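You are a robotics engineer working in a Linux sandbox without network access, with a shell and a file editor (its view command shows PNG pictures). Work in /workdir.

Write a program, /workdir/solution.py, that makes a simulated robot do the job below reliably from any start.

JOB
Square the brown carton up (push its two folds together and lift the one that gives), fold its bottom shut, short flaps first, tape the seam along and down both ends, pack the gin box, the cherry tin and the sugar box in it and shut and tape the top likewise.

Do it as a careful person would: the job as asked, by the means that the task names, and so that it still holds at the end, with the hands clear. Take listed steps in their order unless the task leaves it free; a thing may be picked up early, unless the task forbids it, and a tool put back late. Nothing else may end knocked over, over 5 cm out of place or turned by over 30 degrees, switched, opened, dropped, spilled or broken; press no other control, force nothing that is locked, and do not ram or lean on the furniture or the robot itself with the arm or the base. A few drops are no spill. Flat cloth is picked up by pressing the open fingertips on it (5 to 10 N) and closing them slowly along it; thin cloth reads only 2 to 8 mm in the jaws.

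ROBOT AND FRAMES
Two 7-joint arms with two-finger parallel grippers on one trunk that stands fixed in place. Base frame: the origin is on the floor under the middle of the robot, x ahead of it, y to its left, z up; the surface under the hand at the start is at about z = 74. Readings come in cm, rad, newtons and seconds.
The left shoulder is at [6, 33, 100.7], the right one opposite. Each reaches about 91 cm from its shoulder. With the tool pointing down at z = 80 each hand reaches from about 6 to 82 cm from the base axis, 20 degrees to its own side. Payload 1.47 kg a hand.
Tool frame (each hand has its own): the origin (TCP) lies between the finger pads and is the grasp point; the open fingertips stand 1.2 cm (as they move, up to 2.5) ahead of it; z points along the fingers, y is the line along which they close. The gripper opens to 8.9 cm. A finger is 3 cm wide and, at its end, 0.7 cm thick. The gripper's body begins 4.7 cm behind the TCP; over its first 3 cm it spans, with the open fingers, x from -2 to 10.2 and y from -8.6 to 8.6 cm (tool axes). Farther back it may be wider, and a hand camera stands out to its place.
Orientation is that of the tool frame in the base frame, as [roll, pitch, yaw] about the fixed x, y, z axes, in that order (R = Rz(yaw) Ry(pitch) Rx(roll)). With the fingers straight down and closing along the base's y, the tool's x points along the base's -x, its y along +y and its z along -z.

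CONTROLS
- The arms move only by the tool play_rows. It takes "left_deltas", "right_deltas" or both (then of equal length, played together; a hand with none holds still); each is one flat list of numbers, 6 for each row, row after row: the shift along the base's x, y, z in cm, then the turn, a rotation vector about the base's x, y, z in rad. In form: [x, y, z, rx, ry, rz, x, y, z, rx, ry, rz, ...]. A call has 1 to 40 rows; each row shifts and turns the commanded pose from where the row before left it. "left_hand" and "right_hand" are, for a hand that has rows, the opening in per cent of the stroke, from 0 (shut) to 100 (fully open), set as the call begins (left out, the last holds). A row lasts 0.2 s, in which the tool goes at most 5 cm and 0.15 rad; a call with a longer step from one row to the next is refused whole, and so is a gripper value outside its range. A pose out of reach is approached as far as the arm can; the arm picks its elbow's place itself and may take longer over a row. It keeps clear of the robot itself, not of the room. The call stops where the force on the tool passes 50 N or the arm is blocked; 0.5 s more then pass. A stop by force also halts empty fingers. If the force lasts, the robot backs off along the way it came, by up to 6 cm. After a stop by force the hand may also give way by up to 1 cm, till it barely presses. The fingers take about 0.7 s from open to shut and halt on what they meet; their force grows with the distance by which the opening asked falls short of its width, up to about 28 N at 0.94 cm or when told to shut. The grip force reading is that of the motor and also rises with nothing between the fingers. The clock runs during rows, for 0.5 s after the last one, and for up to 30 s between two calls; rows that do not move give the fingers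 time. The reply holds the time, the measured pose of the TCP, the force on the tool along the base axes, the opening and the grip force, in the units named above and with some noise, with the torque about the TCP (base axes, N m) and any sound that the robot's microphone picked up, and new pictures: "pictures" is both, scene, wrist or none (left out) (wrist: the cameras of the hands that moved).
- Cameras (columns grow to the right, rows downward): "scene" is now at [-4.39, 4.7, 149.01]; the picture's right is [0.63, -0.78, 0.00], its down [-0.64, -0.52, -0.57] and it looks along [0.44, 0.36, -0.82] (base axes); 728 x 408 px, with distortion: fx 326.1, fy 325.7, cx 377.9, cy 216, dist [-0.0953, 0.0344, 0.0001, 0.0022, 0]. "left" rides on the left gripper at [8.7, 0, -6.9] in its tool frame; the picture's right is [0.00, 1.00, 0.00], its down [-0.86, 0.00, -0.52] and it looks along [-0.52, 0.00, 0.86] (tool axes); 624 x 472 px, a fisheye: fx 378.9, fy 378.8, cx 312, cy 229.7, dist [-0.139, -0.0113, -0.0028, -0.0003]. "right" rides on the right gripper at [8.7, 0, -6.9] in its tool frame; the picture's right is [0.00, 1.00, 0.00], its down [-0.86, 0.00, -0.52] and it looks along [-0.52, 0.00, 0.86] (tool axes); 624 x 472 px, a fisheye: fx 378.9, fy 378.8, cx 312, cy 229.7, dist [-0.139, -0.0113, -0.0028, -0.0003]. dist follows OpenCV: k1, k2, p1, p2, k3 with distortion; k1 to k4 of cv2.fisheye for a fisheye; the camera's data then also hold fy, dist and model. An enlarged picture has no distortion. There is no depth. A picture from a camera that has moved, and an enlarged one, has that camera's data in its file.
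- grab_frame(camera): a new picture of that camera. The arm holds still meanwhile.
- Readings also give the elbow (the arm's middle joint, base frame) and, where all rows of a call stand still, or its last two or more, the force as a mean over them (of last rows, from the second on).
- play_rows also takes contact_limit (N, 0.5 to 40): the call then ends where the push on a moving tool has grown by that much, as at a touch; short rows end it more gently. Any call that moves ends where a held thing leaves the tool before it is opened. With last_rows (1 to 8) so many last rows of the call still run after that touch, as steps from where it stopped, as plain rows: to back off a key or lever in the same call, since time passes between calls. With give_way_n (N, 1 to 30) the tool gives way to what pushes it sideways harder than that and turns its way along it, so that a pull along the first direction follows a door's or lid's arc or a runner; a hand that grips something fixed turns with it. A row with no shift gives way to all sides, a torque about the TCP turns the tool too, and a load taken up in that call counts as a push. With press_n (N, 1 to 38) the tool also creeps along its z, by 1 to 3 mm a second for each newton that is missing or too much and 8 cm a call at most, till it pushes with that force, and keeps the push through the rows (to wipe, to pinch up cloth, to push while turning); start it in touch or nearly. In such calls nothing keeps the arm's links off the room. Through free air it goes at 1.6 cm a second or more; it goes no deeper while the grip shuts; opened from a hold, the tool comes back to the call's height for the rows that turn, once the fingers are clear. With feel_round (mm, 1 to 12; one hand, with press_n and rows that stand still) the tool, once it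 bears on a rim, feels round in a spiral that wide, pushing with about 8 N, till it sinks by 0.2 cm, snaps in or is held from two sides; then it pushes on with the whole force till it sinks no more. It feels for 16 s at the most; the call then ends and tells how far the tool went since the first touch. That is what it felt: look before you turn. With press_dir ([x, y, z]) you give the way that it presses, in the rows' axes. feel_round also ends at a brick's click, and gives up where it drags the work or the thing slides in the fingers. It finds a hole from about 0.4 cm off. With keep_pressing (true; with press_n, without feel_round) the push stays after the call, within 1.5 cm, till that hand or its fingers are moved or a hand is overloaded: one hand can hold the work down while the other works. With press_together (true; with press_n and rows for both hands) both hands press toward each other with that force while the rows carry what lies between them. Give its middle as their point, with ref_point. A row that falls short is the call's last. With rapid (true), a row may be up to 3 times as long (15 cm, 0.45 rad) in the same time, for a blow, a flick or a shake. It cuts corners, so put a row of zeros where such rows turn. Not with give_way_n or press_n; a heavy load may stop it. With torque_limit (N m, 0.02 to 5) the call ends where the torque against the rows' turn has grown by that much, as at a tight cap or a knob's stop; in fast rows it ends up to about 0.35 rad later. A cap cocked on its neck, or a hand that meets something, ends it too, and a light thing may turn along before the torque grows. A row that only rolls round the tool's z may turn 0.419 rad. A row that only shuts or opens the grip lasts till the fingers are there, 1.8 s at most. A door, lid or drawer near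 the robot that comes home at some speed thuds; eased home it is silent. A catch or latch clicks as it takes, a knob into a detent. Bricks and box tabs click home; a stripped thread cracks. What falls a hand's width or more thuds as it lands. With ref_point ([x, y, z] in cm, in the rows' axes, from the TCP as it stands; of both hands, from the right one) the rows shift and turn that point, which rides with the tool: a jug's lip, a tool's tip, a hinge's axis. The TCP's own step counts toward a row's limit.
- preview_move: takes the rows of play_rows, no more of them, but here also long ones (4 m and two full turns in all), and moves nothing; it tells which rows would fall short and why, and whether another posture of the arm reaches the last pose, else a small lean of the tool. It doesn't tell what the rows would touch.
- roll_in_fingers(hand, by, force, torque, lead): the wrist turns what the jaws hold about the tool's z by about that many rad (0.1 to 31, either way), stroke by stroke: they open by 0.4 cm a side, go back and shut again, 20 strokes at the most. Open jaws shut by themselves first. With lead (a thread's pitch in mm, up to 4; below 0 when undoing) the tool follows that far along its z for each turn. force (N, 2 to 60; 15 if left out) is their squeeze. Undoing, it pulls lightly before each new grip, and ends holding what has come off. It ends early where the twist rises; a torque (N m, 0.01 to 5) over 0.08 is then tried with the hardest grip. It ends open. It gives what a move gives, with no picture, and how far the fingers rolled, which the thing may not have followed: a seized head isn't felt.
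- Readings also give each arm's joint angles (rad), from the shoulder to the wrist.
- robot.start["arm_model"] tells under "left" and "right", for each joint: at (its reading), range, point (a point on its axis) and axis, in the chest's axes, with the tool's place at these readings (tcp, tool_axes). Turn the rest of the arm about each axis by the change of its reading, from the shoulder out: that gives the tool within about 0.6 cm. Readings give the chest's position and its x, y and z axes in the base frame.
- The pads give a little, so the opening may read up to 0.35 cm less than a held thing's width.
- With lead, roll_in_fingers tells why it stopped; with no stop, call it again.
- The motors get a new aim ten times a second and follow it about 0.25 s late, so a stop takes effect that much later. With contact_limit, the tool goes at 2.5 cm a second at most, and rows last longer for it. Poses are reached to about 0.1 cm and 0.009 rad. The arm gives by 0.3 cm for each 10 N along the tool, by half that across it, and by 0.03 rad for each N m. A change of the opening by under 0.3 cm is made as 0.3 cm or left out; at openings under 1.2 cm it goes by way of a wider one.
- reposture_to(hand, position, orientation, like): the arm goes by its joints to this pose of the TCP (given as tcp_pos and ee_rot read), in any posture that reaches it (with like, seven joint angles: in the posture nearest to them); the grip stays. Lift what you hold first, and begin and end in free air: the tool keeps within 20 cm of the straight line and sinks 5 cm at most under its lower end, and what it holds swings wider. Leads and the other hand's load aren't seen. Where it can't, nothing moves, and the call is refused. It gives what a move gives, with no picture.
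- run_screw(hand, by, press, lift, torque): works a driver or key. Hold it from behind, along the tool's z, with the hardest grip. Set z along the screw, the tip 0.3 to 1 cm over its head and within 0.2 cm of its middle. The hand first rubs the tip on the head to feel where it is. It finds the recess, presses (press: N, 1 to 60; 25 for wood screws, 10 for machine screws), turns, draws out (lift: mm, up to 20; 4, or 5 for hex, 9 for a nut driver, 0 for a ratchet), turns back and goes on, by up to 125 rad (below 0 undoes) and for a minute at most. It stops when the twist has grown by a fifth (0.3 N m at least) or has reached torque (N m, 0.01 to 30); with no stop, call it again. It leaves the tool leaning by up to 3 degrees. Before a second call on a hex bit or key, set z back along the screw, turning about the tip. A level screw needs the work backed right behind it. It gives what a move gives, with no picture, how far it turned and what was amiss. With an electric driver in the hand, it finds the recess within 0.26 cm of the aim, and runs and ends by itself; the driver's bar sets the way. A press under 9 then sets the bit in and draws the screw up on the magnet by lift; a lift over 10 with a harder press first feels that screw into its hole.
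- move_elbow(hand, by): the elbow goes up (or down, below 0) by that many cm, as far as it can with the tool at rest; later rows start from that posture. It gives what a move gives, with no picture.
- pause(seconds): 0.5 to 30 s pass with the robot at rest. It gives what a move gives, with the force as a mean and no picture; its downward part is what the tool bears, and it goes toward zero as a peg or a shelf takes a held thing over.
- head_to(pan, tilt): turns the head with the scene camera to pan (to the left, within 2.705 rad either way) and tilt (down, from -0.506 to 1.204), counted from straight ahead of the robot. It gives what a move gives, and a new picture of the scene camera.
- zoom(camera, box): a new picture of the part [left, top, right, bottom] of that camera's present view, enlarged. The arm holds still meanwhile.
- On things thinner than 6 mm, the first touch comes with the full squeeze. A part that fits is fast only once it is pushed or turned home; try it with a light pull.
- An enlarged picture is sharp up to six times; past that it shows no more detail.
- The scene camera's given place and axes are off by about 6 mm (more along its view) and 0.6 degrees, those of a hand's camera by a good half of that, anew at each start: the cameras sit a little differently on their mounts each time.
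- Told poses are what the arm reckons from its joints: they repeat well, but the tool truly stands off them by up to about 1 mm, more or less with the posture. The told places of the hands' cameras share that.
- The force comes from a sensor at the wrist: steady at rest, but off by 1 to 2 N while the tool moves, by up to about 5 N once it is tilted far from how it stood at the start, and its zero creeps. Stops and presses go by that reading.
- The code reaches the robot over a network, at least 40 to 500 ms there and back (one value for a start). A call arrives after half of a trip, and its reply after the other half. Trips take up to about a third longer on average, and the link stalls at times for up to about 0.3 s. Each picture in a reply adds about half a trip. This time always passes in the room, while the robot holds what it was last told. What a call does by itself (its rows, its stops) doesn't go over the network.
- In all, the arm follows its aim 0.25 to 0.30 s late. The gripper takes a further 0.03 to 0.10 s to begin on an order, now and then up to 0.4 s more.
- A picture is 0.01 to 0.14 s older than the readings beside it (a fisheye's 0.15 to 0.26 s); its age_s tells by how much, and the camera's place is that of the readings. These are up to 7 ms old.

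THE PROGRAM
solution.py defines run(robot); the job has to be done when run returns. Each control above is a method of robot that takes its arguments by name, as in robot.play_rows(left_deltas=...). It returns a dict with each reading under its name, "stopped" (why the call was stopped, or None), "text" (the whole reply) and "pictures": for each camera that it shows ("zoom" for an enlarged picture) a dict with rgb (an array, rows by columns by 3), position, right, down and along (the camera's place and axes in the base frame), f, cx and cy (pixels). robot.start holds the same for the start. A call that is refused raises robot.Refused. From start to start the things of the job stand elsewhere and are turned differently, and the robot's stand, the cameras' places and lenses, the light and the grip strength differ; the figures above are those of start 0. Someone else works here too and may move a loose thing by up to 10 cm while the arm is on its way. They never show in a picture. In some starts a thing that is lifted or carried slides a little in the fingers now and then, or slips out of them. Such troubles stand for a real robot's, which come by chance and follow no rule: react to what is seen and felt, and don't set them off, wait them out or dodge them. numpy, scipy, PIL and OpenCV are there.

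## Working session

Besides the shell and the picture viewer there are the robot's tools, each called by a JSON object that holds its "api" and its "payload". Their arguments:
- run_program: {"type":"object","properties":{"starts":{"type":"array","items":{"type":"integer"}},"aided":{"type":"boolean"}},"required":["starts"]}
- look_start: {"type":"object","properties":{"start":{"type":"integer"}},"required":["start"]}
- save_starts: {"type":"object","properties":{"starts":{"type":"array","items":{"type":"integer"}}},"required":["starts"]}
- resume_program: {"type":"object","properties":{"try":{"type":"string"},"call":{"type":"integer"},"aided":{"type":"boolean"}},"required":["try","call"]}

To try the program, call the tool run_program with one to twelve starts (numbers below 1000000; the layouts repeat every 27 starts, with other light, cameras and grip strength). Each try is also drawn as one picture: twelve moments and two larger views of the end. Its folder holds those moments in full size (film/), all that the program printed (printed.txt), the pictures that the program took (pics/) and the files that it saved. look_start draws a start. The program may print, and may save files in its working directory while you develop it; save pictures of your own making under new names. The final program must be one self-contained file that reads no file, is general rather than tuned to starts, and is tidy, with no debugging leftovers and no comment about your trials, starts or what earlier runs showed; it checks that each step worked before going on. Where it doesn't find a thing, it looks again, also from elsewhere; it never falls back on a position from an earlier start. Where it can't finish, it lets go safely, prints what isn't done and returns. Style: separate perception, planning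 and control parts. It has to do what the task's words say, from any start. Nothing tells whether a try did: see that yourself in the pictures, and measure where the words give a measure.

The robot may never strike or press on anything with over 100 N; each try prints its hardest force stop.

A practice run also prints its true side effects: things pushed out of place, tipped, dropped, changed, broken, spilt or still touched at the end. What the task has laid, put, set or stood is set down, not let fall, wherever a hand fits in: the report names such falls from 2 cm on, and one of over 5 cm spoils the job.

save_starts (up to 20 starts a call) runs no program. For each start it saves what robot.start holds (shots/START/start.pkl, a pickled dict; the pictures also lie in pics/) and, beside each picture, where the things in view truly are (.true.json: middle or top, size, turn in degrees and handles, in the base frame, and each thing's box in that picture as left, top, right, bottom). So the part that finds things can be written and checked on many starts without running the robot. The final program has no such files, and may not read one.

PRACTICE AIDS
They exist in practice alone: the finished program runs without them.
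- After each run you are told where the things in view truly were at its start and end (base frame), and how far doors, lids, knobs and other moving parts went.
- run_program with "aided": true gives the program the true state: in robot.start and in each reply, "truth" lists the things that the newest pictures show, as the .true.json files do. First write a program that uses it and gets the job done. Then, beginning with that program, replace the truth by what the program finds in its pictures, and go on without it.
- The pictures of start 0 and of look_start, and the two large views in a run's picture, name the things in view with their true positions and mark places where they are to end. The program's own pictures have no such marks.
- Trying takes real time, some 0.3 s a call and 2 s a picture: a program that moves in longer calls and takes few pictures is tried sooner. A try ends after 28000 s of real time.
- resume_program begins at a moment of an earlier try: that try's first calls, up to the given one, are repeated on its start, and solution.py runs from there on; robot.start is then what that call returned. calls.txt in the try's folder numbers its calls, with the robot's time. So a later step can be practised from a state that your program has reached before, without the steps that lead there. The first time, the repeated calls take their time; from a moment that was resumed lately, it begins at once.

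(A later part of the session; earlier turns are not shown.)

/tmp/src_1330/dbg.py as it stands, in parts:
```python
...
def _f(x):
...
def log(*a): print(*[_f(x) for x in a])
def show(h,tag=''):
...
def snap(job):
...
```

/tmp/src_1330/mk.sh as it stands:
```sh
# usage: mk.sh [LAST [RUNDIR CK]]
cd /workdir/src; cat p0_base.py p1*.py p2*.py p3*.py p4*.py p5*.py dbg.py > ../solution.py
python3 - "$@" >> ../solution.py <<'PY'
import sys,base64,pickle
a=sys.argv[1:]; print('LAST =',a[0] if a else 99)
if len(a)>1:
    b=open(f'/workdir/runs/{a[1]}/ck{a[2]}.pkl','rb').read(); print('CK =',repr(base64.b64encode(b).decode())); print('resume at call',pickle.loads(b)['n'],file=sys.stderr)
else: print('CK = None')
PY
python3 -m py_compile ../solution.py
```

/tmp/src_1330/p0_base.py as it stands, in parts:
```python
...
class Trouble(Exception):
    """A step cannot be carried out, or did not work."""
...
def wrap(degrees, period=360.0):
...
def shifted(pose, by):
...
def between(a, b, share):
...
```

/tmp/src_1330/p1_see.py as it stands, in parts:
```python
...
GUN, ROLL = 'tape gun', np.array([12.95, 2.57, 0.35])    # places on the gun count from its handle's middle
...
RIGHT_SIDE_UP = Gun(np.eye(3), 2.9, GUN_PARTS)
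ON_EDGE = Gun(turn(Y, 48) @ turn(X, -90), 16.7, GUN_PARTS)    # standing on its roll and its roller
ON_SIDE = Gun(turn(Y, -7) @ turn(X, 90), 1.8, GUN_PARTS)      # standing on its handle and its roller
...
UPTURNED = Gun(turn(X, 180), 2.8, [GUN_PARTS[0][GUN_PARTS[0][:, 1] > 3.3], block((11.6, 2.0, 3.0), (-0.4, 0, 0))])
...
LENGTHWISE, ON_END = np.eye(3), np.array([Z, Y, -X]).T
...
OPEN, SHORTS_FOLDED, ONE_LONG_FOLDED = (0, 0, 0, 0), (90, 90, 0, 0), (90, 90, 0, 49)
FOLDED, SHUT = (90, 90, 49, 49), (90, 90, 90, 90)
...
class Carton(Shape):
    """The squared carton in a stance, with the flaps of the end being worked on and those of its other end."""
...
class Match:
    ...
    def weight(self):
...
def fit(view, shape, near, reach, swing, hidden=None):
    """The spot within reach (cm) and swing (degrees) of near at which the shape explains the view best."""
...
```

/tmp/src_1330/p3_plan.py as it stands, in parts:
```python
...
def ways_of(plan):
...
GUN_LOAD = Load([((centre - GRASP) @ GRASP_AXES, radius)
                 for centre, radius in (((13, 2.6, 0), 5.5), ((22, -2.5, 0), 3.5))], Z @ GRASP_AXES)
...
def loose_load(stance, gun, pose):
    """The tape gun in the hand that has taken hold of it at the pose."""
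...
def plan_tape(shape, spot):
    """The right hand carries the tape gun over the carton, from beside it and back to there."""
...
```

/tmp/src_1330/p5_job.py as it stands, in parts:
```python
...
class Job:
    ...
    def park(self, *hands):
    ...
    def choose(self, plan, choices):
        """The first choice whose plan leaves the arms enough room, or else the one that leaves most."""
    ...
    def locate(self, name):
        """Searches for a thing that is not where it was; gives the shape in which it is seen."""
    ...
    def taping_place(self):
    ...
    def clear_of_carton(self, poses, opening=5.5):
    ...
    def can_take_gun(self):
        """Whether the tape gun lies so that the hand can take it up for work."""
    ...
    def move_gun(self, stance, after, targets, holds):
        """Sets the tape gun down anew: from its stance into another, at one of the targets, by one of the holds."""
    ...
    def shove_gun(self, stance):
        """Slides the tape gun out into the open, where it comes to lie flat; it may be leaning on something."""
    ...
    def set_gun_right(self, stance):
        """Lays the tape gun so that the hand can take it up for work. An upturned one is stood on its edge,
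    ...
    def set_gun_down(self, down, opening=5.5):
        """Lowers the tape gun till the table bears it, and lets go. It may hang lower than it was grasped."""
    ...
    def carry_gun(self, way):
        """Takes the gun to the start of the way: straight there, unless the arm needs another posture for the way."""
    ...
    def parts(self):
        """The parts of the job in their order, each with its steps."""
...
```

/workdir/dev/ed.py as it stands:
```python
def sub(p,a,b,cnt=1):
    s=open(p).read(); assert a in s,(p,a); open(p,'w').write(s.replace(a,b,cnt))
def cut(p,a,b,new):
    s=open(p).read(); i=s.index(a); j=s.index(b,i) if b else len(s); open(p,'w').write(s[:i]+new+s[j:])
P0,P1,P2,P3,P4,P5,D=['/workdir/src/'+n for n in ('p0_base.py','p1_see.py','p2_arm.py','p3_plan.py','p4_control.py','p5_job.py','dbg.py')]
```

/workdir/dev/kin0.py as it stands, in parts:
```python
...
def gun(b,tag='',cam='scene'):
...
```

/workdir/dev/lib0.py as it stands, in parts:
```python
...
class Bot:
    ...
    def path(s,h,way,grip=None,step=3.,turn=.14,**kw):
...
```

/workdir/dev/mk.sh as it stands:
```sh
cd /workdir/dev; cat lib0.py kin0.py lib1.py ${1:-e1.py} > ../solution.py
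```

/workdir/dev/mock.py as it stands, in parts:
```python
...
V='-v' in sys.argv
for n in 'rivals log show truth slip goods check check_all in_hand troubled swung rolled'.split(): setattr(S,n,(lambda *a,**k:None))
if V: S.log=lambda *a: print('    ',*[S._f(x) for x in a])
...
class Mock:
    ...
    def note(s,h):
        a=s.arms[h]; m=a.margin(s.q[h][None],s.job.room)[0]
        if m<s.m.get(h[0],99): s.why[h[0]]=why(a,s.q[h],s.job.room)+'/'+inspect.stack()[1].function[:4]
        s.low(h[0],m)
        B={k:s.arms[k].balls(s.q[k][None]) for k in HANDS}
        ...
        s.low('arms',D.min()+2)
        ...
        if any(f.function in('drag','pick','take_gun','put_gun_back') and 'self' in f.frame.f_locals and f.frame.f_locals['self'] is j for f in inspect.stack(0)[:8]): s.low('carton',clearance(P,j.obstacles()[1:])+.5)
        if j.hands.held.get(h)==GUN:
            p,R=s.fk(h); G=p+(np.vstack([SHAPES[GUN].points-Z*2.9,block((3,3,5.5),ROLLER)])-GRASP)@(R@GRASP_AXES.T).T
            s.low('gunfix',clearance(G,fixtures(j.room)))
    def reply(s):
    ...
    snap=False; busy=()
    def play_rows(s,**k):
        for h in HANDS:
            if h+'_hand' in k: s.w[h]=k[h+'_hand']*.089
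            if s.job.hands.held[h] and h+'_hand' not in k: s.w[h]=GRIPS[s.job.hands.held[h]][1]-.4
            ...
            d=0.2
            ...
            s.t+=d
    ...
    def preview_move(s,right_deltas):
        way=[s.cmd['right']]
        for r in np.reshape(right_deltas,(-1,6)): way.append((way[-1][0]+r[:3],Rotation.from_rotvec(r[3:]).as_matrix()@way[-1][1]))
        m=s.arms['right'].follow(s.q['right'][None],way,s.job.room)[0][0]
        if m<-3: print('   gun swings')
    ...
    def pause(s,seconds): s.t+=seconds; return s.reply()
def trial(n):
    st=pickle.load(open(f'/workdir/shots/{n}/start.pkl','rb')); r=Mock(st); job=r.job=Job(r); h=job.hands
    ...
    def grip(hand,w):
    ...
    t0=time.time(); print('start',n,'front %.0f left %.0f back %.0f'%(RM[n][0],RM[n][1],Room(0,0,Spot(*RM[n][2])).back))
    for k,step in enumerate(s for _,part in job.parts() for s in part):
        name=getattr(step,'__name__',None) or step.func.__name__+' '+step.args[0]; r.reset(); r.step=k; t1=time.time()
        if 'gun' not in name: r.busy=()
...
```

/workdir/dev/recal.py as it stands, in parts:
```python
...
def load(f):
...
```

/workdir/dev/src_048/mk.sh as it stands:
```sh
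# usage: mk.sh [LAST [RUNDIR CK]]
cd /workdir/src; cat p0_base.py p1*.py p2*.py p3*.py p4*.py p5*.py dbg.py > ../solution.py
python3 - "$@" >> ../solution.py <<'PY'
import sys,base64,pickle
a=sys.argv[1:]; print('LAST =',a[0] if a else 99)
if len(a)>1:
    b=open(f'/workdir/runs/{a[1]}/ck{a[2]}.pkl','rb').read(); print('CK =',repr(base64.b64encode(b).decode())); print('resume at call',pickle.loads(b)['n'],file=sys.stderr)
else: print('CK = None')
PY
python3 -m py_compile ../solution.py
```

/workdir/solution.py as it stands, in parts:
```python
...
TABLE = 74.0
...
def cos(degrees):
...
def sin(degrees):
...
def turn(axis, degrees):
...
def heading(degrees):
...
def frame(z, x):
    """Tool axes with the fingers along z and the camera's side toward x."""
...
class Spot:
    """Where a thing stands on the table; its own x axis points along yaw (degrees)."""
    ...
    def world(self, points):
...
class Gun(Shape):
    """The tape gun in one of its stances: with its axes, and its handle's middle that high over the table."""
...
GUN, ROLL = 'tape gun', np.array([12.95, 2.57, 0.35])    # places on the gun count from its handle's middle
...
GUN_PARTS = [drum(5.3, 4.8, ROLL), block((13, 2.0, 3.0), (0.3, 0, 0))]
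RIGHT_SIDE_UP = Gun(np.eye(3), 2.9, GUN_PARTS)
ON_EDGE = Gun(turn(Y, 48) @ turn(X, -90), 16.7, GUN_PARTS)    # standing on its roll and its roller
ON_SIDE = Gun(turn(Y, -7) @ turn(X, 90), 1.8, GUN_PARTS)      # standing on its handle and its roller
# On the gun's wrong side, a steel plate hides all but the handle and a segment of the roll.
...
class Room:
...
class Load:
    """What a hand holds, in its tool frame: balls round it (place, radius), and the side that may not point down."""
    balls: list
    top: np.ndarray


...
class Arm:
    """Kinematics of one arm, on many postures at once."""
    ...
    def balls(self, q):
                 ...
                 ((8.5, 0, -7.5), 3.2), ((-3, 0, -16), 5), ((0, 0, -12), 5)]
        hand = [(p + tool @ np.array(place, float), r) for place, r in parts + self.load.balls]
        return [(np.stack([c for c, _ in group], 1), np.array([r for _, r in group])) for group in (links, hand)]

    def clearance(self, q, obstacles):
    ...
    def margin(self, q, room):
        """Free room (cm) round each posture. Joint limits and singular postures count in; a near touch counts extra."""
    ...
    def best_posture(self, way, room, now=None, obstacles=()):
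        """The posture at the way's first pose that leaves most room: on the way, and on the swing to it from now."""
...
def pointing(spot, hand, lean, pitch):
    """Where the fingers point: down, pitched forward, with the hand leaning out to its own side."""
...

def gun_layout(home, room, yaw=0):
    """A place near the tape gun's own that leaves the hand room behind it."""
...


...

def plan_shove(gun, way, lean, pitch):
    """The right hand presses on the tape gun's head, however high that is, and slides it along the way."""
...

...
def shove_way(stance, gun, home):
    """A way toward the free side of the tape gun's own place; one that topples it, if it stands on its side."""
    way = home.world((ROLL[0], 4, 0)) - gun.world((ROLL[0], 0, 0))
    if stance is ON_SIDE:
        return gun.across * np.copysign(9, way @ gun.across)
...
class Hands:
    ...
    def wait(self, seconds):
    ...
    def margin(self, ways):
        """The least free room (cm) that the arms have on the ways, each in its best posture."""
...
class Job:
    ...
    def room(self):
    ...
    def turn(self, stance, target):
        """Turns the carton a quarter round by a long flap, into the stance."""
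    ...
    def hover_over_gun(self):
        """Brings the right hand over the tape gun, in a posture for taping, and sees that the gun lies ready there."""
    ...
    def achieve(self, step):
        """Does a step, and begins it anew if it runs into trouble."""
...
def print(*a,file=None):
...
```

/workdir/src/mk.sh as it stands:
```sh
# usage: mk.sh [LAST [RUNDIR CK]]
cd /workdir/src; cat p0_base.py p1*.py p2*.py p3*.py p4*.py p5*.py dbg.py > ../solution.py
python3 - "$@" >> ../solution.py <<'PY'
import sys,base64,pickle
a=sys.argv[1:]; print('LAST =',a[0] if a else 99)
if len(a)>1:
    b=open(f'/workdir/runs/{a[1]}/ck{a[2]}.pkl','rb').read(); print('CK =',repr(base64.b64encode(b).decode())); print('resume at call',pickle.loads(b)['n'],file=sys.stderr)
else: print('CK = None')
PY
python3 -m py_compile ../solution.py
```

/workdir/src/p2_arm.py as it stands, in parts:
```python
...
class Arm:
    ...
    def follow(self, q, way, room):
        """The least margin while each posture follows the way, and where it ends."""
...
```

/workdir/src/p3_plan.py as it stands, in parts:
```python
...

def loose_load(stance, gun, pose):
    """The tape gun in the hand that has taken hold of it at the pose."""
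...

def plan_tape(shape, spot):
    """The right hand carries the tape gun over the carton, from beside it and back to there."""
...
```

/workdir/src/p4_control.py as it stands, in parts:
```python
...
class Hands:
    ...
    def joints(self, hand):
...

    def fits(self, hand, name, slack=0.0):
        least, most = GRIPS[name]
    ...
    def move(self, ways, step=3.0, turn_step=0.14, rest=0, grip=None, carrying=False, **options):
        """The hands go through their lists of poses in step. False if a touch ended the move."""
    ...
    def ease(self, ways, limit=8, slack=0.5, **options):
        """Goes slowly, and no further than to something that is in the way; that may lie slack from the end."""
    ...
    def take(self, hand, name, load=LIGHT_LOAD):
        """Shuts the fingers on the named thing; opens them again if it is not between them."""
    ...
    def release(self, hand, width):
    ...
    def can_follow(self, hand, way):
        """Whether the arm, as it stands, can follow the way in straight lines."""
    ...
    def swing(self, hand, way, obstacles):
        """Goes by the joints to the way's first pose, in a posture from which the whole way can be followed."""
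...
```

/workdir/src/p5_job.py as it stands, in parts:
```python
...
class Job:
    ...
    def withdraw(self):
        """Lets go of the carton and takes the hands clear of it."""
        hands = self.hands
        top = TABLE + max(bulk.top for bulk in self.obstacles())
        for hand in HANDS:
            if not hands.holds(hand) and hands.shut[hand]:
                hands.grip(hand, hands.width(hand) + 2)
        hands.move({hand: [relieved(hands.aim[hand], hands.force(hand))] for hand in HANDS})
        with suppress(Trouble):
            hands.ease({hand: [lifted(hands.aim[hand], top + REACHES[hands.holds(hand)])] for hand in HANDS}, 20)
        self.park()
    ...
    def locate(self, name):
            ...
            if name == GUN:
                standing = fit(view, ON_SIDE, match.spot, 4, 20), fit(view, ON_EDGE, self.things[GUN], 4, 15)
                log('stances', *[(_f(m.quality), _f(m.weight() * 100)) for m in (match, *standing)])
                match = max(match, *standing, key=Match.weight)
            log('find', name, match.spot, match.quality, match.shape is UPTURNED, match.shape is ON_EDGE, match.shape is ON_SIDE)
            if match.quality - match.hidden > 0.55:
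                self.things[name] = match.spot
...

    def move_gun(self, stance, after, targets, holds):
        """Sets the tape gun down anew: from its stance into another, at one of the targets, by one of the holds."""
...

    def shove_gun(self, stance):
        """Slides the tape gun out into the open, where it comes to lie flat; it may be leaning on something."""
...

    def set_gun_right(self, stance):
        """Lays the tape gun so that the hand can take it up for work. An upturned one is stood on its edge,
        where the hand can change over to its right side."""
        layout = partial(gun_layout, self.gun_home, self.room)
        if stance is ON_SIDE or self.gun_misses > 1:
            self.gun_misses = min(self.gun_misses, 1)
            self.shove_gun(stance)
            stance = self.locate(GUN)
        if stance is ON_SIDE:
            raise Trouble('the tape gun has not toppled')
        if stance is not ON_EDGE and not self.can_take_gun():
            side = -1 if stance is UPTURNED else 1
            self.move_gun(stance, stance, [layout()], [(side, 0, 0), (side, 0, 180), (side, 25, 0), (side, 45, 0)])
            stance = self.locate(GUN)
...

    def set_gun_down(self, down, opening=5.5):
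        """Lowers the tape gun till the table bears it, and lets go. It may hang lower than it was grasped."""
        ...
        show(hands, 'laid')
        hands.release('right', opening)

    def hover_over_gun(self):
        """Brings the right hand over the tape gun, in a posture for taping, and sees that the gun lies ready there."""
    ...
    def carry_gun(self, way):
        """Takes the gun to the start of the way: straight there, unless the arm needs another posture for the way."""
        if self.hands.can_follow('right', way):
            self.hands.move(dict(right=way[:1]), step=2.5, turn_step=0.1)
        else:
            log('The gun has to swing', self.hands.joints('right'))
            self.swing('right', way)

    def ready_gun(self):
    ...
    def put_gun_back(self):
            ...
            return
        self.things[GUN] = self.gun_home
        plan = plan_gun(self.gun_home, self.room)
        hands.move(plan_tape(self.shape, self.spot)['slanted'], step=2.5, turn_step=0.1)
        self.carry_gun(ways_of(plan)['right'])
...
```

```bash
cd /workdir; cp -r src /tmp/src_1345; cat > /tmp/e1.py <<'E'
exec(open('/workdir/dev/ed.py').read())
# perception: no stance on edge any more
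cut(P1,"ON_EDGE = Gun(","ON_SIDE = Gun(","")
sub(P1,"ON_SIDE = Gun(turn(Y, -7) @ turn(X, 90), 1.8, GUN_PARTS)      #","ON_SIDE = Gun(turn(Y, -7) @ turn(X, 90), 1.8, GUN_PARTS)    #")
# load
sub(P2,'''    """What a hand holds, in its tool frame: balls round it (place, radius), and the side that may not point down."""
    balls: list
    top: np.ndarray
''','''    """What a hand holds, in its tool frame: balls round it (place, radius), and the side that may not point down;
    or balls that hang under the hand (depth, radius)."""
    balls: list
    top: np.ndarray
    hanging: tuple = ()
''')
sub(P2,'''        hand = [(p + tool @ np.array(place, float), r) for place, r in parts + self.load.balls]
''','''        hand = [(p + tool @ np.array(place, float), r) for place, r in parts + self.load.balls]
        hand += [(p - Z * depth, r) for depth, r in self.load.hanging]
''')
cut(P3,"def gun_layout(","def plan_shove(",'''PINCH, NOSE = np.array([-3.2, 0, 3.4]), 28.0    # a place near the end of the handle, and from there to the nose
HANGING = Load([], -Z, hanging=((15, 6), (24, 4)))


def plan_hoist(stance, gun, pitch):
    """The right hand pinches the tape gun's handle from above and lifts it. The gun pivots between the fingers,
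    till it hangs nose down with its right side toward the camera."""
    side = stance.axes[2, 2]
    place, tool = gun.world(PINCH), frame(pointing(gun, 'right', 0, pitch), gun.along * side)
    high = np.array([min(place[0], 54), place[1], TABLE + NOSE + 8])
    stages = dict(over=[high - Z * 10], near=[place + Z * 9], down=[place], up=[place + Z * 14, high])
    return {name: dict(right=[(p, tool) for p in places]) for name, places in stages.items()}


def gun_layout(home, room):
    """A place near the tape gun's own that leaves room for laying it out."""
    return Spot(max(min(home.x, 46, room.back - 32), room.front + 4), home.y + 3, 0)


def plan_lay_out(target, pitch, sink=0.0):
    """The right hand slants the hanging tape gun, stands it on its nose, lower by sink than planned, and lays it
    down about the nose."""
    nose = target.world(PINCH * X + X * NOSE)

    def pose(slant, height=0.0, pitch=45):
        place = nose - target.along * NOSE * sin(slant) + Z * ((NOSE + sink) * cos(slant) + height)
        return place, frame(pointing(target, 'right', 0, pitch), target.along)
    return dict(over=dict(right=[pose(6, 8)]))


''')
E
python3 - <<'E'
import sys,pickle
sys.path.insert(0,'/workdir')
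from solution import *
from builtins import print
st=pickle.load(open('/workdir/shots/0/start.pkl','rb')); a=Arm(st,'right'); room=Room(40,52,Spot(130,10,0))
print(a.low,a.high)
for z in (110,102):
  for cam,p in ((0,0),(180,0),(90,0),(-90,0),(0,20),(0,35),(0,45),(0,60),(180,25)):
    tool=frame(pointing(Spot(0,0,0),'right',0,p),heading(cam))
    print(z,cam,p,[round(float(a.best_posture([(np.array([x,-22,z]),tool)],room)[0]),1) for x in (25,35,50,54,58,62,66,70,74,78,82)])
for cam,p in ((0,0),(180,0),(90,0),(-90,0),(0,20),(0,35),(0,45),(180,25)):
    tool=frame(pointing(Spot(0,0,0),'right',0,p),heading(cam))
    print(77.4,cam,p,[round(float(a.best_posture([(np.array([x,-22,77.4]),tool)],room)[0]),1) for x in (25,35,50,54,58,62,66,70,74,78,82)])
E
```

```text
[-3.05 -2.02 -3.05 -0.05 -3.05 -1.66 -3.05] [3.05 2.06 3.05 3.16 3.05 3.11 3.05]
110 0 0 [12.1, 10.6, 5.2, 9.0, 9.2, 9.7, 10.7, -99.0, -99.0, -99.0, -99.0]
110 180 0 [10.9, 7.1, 7.0, 6.0, 6.0, 5.7, 5.9, -99.0, -99.0, -99.0, -99.0]
110 90 0 [12.1, 10.6, 5.1, 9.0, 9.2, 9.7, 10.7, -99.0, -99.0, -99.0, -99.0]
110 -90 0 [12.1, 10.6, 5.4, 9.0, 9.2, 9.7, 10.7, -99.0, -99.0, -99.0, -99.0]
110 0 20 [13.2, 12.0, 9.7, 9.3, 6.2, 9.0, 9.2, 9.6, 10.4, 5.2, -99.0]
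110 0 35 [12.3, 12.9, 10.3, 9.8, 9.3, 7.8, 9.0, 9.1, 9.5, 10.1, 11.0]
110 0 45 [10.3, 9.7, 10.7, 10.0, 9.5, 9.2, 9.0, 6.4, 9.3, 9.7, 10.4]
110 0 60 [7.6, 5.9, 10.9, 10.1, 9.5, 9.2, 9.0, 9.0, 9.2, 9.6, 10.1]
110 180 25 [13.4, 10.8, 7.6, 6.5, 5.8, 5.0, 5.8, 6.3, 6.0, 6.1, -99.0]
102 0 0 [12.4, 10.7, 5.4, 9.0, 9.2, 9.6, 10.2, 11.3, -99.0, -99.0, -99.0]
102 180 0 [11.0, 7.0, 7.1, 6.4, 6.0, 5.8, 6.0, 6.2, -99.0, -99.0, -99.0]
102 90 0 [12.4, 10.7, 5.4, 9.0, 9.2, 9.6, 10.2, 11.3, -99.0, -99.0, -99.0]
102 -90 0 [12.4, 10.7, 5.4, 9.0, 9.2, 9.6, 10.2, 11.3, -99.0, -99.0, -99.0]
102 0 20 [8.9, 11.9, 9.6, 9.2, 9.0, 9.0, 9.2, 9.6, 10.2, 11.1, -99.0]
102 0 35 [6.1, 7.0, 10.1, 9.5, 9.2, 9.0, 5.5, 9.2, 9.6, 10.2, 10.9]
102 0 45 [5.7, 5.9, 10.2, 9.6, 9.2, 9.0, 9.0, 9.2, 9.5, 10.0, 10.6]
102 0 60 [2.8, 1.4, 9.3, 8.7, 6.9, 8.9, 9.1, 9.2, 9.8, 8.7, 9.8]
102 180 25 [7.8, 10.2, 7.1, 7.5, 7.6, 5.6, 6.0, 6.7, 6.2, 6.4, 6.0]
77.4 0 0 [3.4, 5.1, 9.5, 9.8, 10.2, 10.7, 11.3, 11.9, 12.7, -99.0, -99.0]
77.4 180 0 [3.6, 5.7, 6.1, 6.3, 6.4, 6.4, 6.3, 6.0, 6.6, -99.0, -99.0]
77.4 90 0 [3.8, 8.5, 9.4, 9.8, 10.2, 10.7, 11.3, 11.9, 12.7, -99.0, -99.0]
77.4 -90 0 [3.3, 5.6, 9.5, 9.8, 10.2, 10.7, 11.3, 11.9, 12.7, -99.0, -99.0]
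77.4 0 20 [-99.0, 5.5, 9.3, 9.5, 9.9, 10.2, 10.6, 11.1, 11.7, 12.3, 12.3]
77.4 0 35 [0.0, 6.8, 7.6, 7.5, 7.6, 7.4, 7.5, 7.3, 7.4, 7.4, 7.4]
77.4 0 45 [0.0, 4.7, 7.1, 6.2, 6.9, 6.0, 5.8, 5.9, 6.1, 8.0, 5.9]
77.4 180 25 [-99.0, 8.1, 9.4, 5.9, 6.6, 8.3, 6.5, 10.8, 9.7, 8.4, 6.7]
```

```bash
cd /workdir; cat > /tmp/e1.py <<'E'
exec(open('/workdir/dev/ed.py').read())
cut(P1,"ON_EDGE = Gun(","ON_SIDE = Gun(","")
sub(P1,"ON_SIDE = Gun(turn(Y, -7) @ turn(X, 90), 1.8, GUN_PARTS)      #","ON_SIDE = Gun(turn(Y, -7) @ turn(X, 90), 1.8, GUN_PARTS)    #")
sub(P2,'''    """What a hand holds, in its tool frame: balls round it (place, radius), and the side that may not point down."""
    balls: list
    top: np.ndarray
''','''    """What a hand holds, in its tool frame: balls round it (place, radius), and the side that may not point down.
    What hangs from the fingers has its balls under them (depth, radius)."""
    balls: list
    top: np.ndarray
    hanging: tuple = ()
''')
sub(P2,'''        hand = [(p + tool @ np.array(place, float), r) for place, r in parts + self.load.balls]
''','''        hand = [(p + tool @ np.array(place, float), r) for place, r in parts + self.load.balls]
        hand += [(p - Z * depth, r) for depth, r in self.load.hanging]
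''')
cut(P3,"def gun_layout(","def plan_shove(",'''PINCH, NOSE = np.array([-3.2, 0, 3.4]), 28.0    # a place near the handle's end, and how far the nose is from it
HANGING = Load([], -Z, hanging=((15, 6), (24, 4)))


def hoisted(place, camera_side):
    return np.array([min(place[0], 60), place[1], TABLE + NOSE + 8]), frame(-Z, camera_side)


def plan_hoist(stance, gun, pitch):
    """The right hand pinches the tape gun's handle from above and lifts it. The gun pivots between the fingers
    till it hangs nose down, with its right side toward the camera."""
    place, camera_side = gun.world(PINCH), gun.along * stance.axes[2, 2]
    pose, high = (place, frame(pointing(gun, 'right', 0, pitch), camera_side)), hoisted(place, camera_side)
    stages = dict(over=[shifted(high, -Z * 10)], near=[shifted(pose, Z * 10)], down=[pose],
                  up=[shifted(pose, Z * 15), high])
    return {name: dict(right=way) for name, way in stages.items()}


def plan_lay_out(target, length=NOSE):
    """The right hand slants the hanging tape gun, stands it on its nose and lays it down about the nose."""
    nose = target.world(X * (PINCH[0] + NOSE))

    def pose(slant, height=0.0):
        tool = frame(pointing(target, 'right', 0, np.interp(slant, (25, 80), (45, 15))), target.along)
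        return nose + (Z * cos(slant) - target.along * sin(slant)) * length + Z * height, tool
    stages = dict(over=[hoisted(nose, target.along)], near=[pose(4, 8), pose(4, 3)], stand=[pose(4, -3)],
                  lay=[pose(slant) for slant in range(12, 80, 8)], down=[pose(82)], up=[pose(82, 12)])
    return {name: dict(right=way) for name, way in stages.items()}


def other_way_round(a, b):
    """The pose halfway between two with the fingers down, if the hand turns the long way round."""
    place, tool = between(a, b, 0.5)
    return place, turn(Z, 180) @ tool


''')
cut(P3,"def loose_load(","def plan_tape(","")
sub(P4,'''    def fits(self, hand''','''    def load(self, hand):
        return self.arms[hand].load

    def fits(self, hand''')
sub(P5,'''                standing = fit(view, ON_SIDE, match.spot, 4, 20), fit(view, ON_EDGE, self.things[GUN], 4, 15)
                log('stances', *[(_f(m.quality), _f(m.weight() * 100)) for m in (match, *standing)])
                match = max(match, *standing, key=Match.weight)
            log('find', name, match.spot, match.quality, match.shape is UPTURNED, match.shape is ON_EDGE, match.shape is ON_SIDE)
''','''                match = max(match, fit(view, ON_SIDE, match.spot, 4, 20), key=Match.weight)
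            log('find', name, match.spot, match.quality, 'upturned' * (match.shape is UPTURNED), 'on side' * (match.shape is ON_SIDE))
''')
cut(P5,"    def move_gun(","    def shove_gun(",'''    def hoist_gun(self, stance):
        """Lifts the tape gun by the end of its handle, so that it hangs from the fingers."""
        hands, plan_for = self.hands, partial(plan_hoist, stance, self.things[GUN])
        plan = plan_for(self.choose(plan_for, (0, 20, -20, 35, -35)))
        if not self.clear_of_carton(plan['down']['right']):
            self.gun_misses += 2
            raise Trouble('the tape gun lies too near to the carton')
        log('hoist', self.things[GUN])
        self.swing('right', ways_of(plan)['right'])
        hands.grip('right', 5.5)
        self.gun_misses += 1
        hands.ease(plan['near'], 4)
        hands.ease(plan['down'], 4, step=0.4)
        hands.take('right', GUN, HANGING)
        hands.move(plan['up'], step=2)
        self.gun_misses = 0
        show(hands, 'hoisted'); snap(self)

    def lay_gun_out(self):
        """Lays the hanging tape gun down right side up: in its own place, or as much nearer as the hand needs."""
        hands, home = self.hands, self.gun_home
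        places = [Spot(x, home.y, home.yaw) for x in np.arange(home.x, self.room.front + 1, -4)] or [home]
        target = self.things[GUN] = self.choose(plan_lay_out, places)
        plan = plan_lay_out(target)
        log('lay out', target)
        self.carry_gun(ways_of(plan)['right'])
        hands.move(plan['near'], step=2.5, turn_step=0.1, rest=3)
        show(hands, 'slanted'); snap(self)
        if hands.move(plan['stand'], step=0.25, contact_limit=3):
            raise Trouble('the tape gun does not reach down to the table')
        show(hands, 'stood')
        plan = plan_lay_out(target, hands.aim['right'][0][2] - TABLE)
        hands.ease(plan['lay'], 15)
        show(hands, 'lying'); snap(self)
        self.set_gun_down(plan['down'])
        hands.move(plan['up'])
        snap(self)

''')
cut(P5,"    def set_gun_right(","    def set_gun_down(",'''    def set_gun_right(self, stance):
        """Lays the tape gun so that the hand can take it up for work."""
        if stance is ON_SIDE or self.gun_misses > 1:
            self.gun_misses = min(self.gun_misses, 1)
            self.shove_gun(stance)
            stance = self.locate(GUN)
        if stance is ON_SIDE:
            raise Trouble('the tape gun has not toppled')
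        if stance is UPTURNED or not self.can_take_gun():
            self.hoist_gun(stance)
            self.lay_gun_out()

''')
sub(P5,"def set_gun_down(self, down, opening=5.5):","def set_gun_down(self, down):")
sub(P5,"hands.release('right', opening)\n\n    def hover","hands.release('right', 5.5)\n\n    def hover")
sub(P5,'''        if self.hands.can_follow('right', way):
            self.hands.move(dict(right=way[:1]), step=2.5, turn_step=0.1)
        else:
            log('The gun has to swing', self.hands.joints('right'))
            self.swing('right', way)
''','''        hands = self.hands
        leads = [[], [other_way_round(hands.aim['right'], way[0])]] if hands.load('right') is HANGING else [[]]
        for lead in leads:
            if hands.can_follow('right', lead + way):
                return hands.move(dict(right=lead + way[:1]), step=2.5, turn_step=0.1)
        log('The gun has to swing', hands.joints('right'))
        self.swing('right', way)
''')
sub(P5,'''            return
        self.things[GUN] = self.gun_home
''','''            return
        if hands.load('right') is HANGING:
            return self.lay_gun_out()
        self.things[GUN] = self.gun_home
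''')
E
python3 /tmp/e1.py; grep -n "ON_EDGE\|gun_layout\|plan_handle\|loose_load\|move_gun" src/*.py; sh src/mk.sh; sed -n '120,140p' dev/mock.py
```

```text
for a in sys.argv[1:]:
    if a[0]!='-': trial(int(a))
```

```bash
cd /workdir; python3 - <<'E'
s=open('dev/mock.py').read()
s=s.replace("    for k,step in enumerate(s for _,part in job.parts() for s in part):\n","    for k,step in enumerate(rescues(job,r) if '-r' in sys.argv else (s for _,part in job.parts() for s in part)):\n")
s=s.replace("def trial(n):",'''def rescues(job,r):
    yield job.survey
    job.shape=Carton(LENGTHWISE,FOLDED,OPEN); job.spot=job.taping_place(); home=job.gun_home; rng=np.random.default_rng(int(home.x*10))
    for stance,yaw in ((UPTURNED,0),(UPTURNED,rng.uniform(-60,60)),(RIGHT_SIDE_UP,rng.uniform(120,240)),(RIGHT_SIDE_UP,rng.choice([-80,80])),(UPTURNED,rng.uniform(90,270))):
        def rescue():
            job.park(); g=job.things[GUN]=Spot(*(home.world((12,0,0))+(*rng.uniform(-6,6,2),0)-heading(yaw)*12)[:2],wrap(yaw)); r.busy=(GUN,)
            n=r.nrep
            try: job.hoist_gun(stance); n=r.nrep; job.lay_gun_out()
            except Trouble as e: print('      T',e); job.hands.note('right',None)
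            print('    ',stance is UPTURNED,S._f(g),'->',S._f(job.things[GUN]),'SWUNG'*(r.nrep>n))
        yield rescue
def trial(n):''')
s=s.replace("        if j.hands.held.get(h)==GUN:\n","        if j.hands.held.get(h)==GUN and j.hands.load(h) is GUN_LOAD:\n")
s=s.replace("    def play_rows(s,**k):\n","    def play_rows(s,**k):\n        if k.get('contact_limit')==3 and s.job.hands.load('right') is HANGING: k['right_deltas']=k['right_deltas'][:len(k['right_deltas'])//12*6]; s.play_rows(right_deltas=k['right_deltas']); return dict(s.reply(),stopped='as much as was asked')\n")
s=s.replace("'rivals log show","'snap rivals log show")
s=s.replace("        way=[s.cmd['right']]\n        for r in np.reshape(right_deltas,(-1,6)): way.append(","        way=[s.cmd['right']]\n        for r in np.reshape(right_deltas,(-1,6)): way.append(")
s=s.replace("s.arms['right'].follow(s.q['right'][None],way,s.job.room)","s.job.hands.arms['right'].follow(s.q['right'][None],way,s.job.room)")
open('dev/mock.py','w').write(s)
E
(python3 dev/mock.py -r 0 2 8 15 17 > /tmp/m1.txt 2>&1 & python3 dev/mock.py -r 18 19 22 9 21 > /tmp/m2.txt 2>&1; wait); cat /tmp/m1.txt /tmp/m2.txt | cut -c1-170
```

```text
start 0 front 28 left 59 back 78
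     True (46.1 -15.9 0.0) -> (44.7 -14.0 -10.9) 
   split 2 r 2 [-0.6 -1.   0.2  2.2  0.2  1.9 -0.6] [ 2.1 -0.9 -1.2  2.  -0.9  1.6 -2.3]
     True (49.7 -13.8 16.7) -> (44.7 -14.0 -10.9) 
   split 3 r 3 [ 2.5  1.  -2.9  2.2  0.2  1.9 -0.7] [-2.  -0.7  2.   1.3  0.6  1.5  2.9]
     False (64.4 -6.9 -158.7) -> (44.7 -14.0 -10.9) SWUNG
   3 rescue (50.0 6.0 1.2) r=-1.1 mast3/repo
      T the tape gun lies too near to the carton
     False (55.3 -2.2 -80.0) -> (55.3 -2.2 -80.0) 
     True (67.2 -4.3 -144.1) -> (44.7 -14.0 -10.9) 
   sim 281 cpu 9 repostures 20
start 2 front 38 left 47 back 74
   split 1 r 2 [ 2.  -0.8 -1.2  1.6 -0.8  1.8 -2.5] [ 0.1  0.2 -0.   1.3  0.   1.5  0. ]
     True (56.4 -29.0 0.0) -> (53.3 -29.2 5.7) SWUNG
     True (50.4 -20.6 -40.2) -> (53.3 -29.2 5.7) 
     False (76.7 -35.8 130.6) -> (53.3 -29.2 5.7) 
     False (61.7 -16.2 -80.0) -> (53.3 -29.2 5.7) 
     True (67.7 -20.2 -109.2) -> (53.3 -29.2 5.7) 
   sim 328 cpu 8 repostures 19
start 8 front 48 left 47 back 98
     True (57.6 -22.8 0.0) -> (59.1 -24.5 -9.1) 
     True (56.6 -28.5 24.3) -> (59.1 -24.5 -9.1) 
     False (85.0 -36.3 151.4) -> (59.1 -24.5 -9.1) 
     False (66.9 -42.6 80.0) -> (59.1 -24.5 -9.1) 
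      T the tape gun lies too near to the carton
     True (68.4 -12.0 -93.9) -> (68.4 -12.0 -93.9) 
   sim 280 cpu 8 repostures 16
start 15 front 49 left 52 back 88
   0 survey (64.1 9.1 -18.9) l=-2.3 mast3/repo
      T the tape gun lies too near to the carton
     True (72.3 -21.8 0.0) -> (72.3 -21.8 0.0) 
     True (72.9 -24.3 -34.3) -> (63.0 -26.6 -1.2) 
      T the right arm has no posture for its next move
     False (90.5 -32.9 172.7) -> (90.5 -32.9 172.7) 
     False (72.3 -42.4 80.0) -> (63.0 -26.6 -1.2) 
      T the right arm has no posture for its next move
     True (81.8 -16.7 -94.7) -> (81.8 -16.7 -94.7) 
   sim 152 cpu 8 repostures 12
start 17 front 32 left 51 back 78
     True (51.6 -16.3 0.0) -> (48.6 -22.7 3.1) 
   split 2 r 3 [ 2.5  1.  -2.9  2.2  0.2  1.9 -0.7] [ 0.3 -0.  -0.3  2.  -0.   1.2  2.5]
     True (55.8 -30.3 36.1) -> (48.6 -22.7 3.1) 
     False (67.9 -16.1 -121.0) -> (48.6 -22.7 3.1) 
     False (55.3 -14.0 -80.0) -> (48.6 -22.7 3.1) 
      T the tape gun lies too near to the carton
     True (64.5 -7.6 -132.2) -> (64.5 -7.6 -132.2) 
   sim 276 cpu 6 repostures 18
start 18 front 18 left 58 back 66
   split 0 r 2 [ 2.3 -0.9 -1.3  1.8 -0.9  1.6 -0.5] [ 0.5  0.  -0.   1.8  0.   1.3  2. ]
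     True (37.8 -19.1 0.0) -> (38.2 -9.7 -19.0) 
      T the tape gun lies too near to the carton
     True (34.6 -3.0 -28.0) -> (34.6 -3.0 -28.0) 
     False (57.1 -16.8 -177.0) -> (38.2 -9.7 -19.0) 
      T the tape gun lies too near to the carton
     False (51.5 -4.0 -80.0) -> (51.5 -4.0 -80.0) 
      T the tape gun lies too near to the carton
     True (60.2 -2.9 -118.4) -> (60.2 -2.9 -118.4) 
   sim 156 cpu 5 repostures 13
start 19 front 44 left 45 back 85
     True (56.6 -25.9 0.0) -> (52.6 -24.3 -11.8) 
     True (59.1 -35.9 56.7) -> (52.6 -24.3 -11.8) SWUNG
     False (72.4 -19.0 -142.2) -> (52.6 -24.3 -11.8) 
      T the tape gun lies too near to the carton
     False (67.7 -11.4 -80.0) -> (67.7 -11.4 -80.0) 
     True (74.2 -33.8 121.2) -> (52.6 -24.3 -11.8) 
   sim 268 cpu 10 repostures 16
start 22 front 42 left 47 back 78
     True (66.0 -26.8 0.0) -> (64.7 -29.0 15.2) 
     True (64.8 -26.4 -8.9) -> (64.7 -29.0 15.2) 
      T the right arm has no posture for its next move
     False (90.9 -28.3 162.2) -> (90.9 -28.3 162.2) 
      T the tape gun lies too near to the carton
     False (70.6 -10.1 -80.0) -> (70.6 -10.1 -80.0) 
     True (75.7 -35.8 93.7) -> (64.7 -29.0 15.2) 
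   sim 211 cpu 7 repostures 13
start 9 front 43 left 48 back 91
     True (60.5 -24.8 0.0) -> (66.1 -29.3 6.0) 
     True (73.2 -26.9 -34.0) -> (66.1 -29.3 6.0) 
      T the right arm has no posture for its next move
     False (89.4 -27.1 -174.3) -> (89.4 -27.1 -174.3) 
      T the right arm has no posture for its next move
     False (78.7 -35.0 80.0) -> (78.7 -35.0 80.0) 
     True (79.0 -16.0 -116.8) -> (66.1 -29.3 6.0) 
   sim 213 cpu 8 repostures 13
start 21 front 22 left 56 back 69
     True (49.3 -14.3 0.0) -> (43.8 -22.0 15.1) 
     True (47.0 -24.2 43.1) -> (43.8 -22.0 15.1) 
     False (68.6 -16.3 -157.8) -> (43.8 -22.0 15.1) 
     False (50.9 -32.8 80.0) -> (43.8 -22.0 15.1) SWUNG
      T the tape gun lies too near to the carton
     True (61.4 -2.7 -117.0) -> (61.4 -2.7 -117.0) 
   sim 271 cpu 7 repostures 17
```

```bash
cd /workdir; cat > /tmp/e2.py <<'E'
exec(open('/workdir/dev/ed.py').read())
sub(P3,"stages = dict(over=[shifted(high, -Z * 10)], near=[shifted(pose, Z * 10)], down=[pose],\n                  up=[shifted(pose, Z * 15), high])",
 "stages = dict(over=[shifted(pose, Z * 22)], near=[shifted(pose, Z * 10)], down=[pose],\n                  up=[shifted(pose, Z * 22), high])")
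sub(P3,'''    way = home.world((ROLL[0], 4, 0)) - gun.world((ROLL[0], 0, 0))
''','''    way = home.world((ROLL[0], 4, 0)) - gun.world((ROLL[0], 0, 0)) - X * max(0, home.x - 50)
''')
sub(P3,'''"""A way toward the free side of the tape gun's own place; one that topples it, if it stands on its side."""''','''"""A way toward the free side of the tape gun's own place, within reach; one that topples it from its side."""''')
cut(P5,"        plan = plan_for(self.choose(plan_for, (0, 20, -20, 35, -35)))","        log('hoist'",'''        pitches = [pitch for pitch in (0, 20, -20, 35, -35) if self.clear_of_carton(ways_of(plan_for(pitch))['right'])]
        plan = plan_for(self.choose(plan_for, pitches or [0]))
        if not pitches or hands.margin(ways_of(plan)) < 0:
            self.gun_misses += 2
            raise Trouble('there is no getting at the handle of the tape gun')
''')
E
python3 /tmp/e2.py; cat > dev/exp_hang.py <<'E'
def EXP(job):
    job.park(); hands=job.hands; home=job.gun_home
    print('== flip'); job.hoist_gun(UPTURNED); job.lay_gun_out(); job.park(); snap(job)
    print('== rescue'); job.hover_over_gun(); job.achieve(job.return_gun); snap(job)
    print('== hoist and drop'); job.hoist_gun(RIGHT_SIDE_UP); pl=plan_lay_out(home); hands.move(pl['over']); hands.release('right',5.5); hands.wait(2); snap(job)
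    print('== rescue'); job.achieve(job.return_gun); snap(job)
E
sh src/mk.sh 0; cat dev/exp_hang.py >> solution.py; python3 dev/mock.py -r 15 18| cut -c1-150
```

```text
start 15 front 49 left 52 back 88
   0 survey (64.1 9.1 -18.9) l=-2.3 mast3/repo
     True (72.3 -21.8 0.0) -> (63.0 -26.6 -1.2) 
     True (72.9 -24.3 -34.3) -> (63.0 -26.6 -1.2) 
      T there is no getting at the handle of the tape gun
     False (90.5 -32.9 172.7) -> (90.5 -32.9 172.7) 
     False (72.3 -42.4 80.0) -> (63.0 -26.6 -1.2) 
      T there is no getting at the handle of the tape gun
     True (81.8 -16.7 -94.7) -> (81.8 -16.7 -94.7) 
   sim 210 cpu 7 repostures 14
start 18 front 18 left 58 back 66
   split 0 r 2 [ 2.3 -0.9 -1.3  1.8 -0.9  1.6 -0.5] [ 0.5  0.  -0.   1.8  0.   1.3  2. ]
     True (37.8 -19.1 0.0) -> (38.2 -9.7 -19.0) 
      T there is no getting at the handle of the tape gun
     True (34.6 -3.0 -28.0) -> (34.6 -3.0 -28.0) 
     False (57.1 -16.8 -177.0) -> (38.2 -9.7 -19.0) 
     False (51.5 -4.0 -80.0) -> (38.2 -9.7 -19.0) 
      T there is no getting at the handle of the tape gun
     True (60.2 -2.9 -118.4) -> (60.2 -2.9 -118.4) 
   sim 213 cpu 7 repostures 15
```

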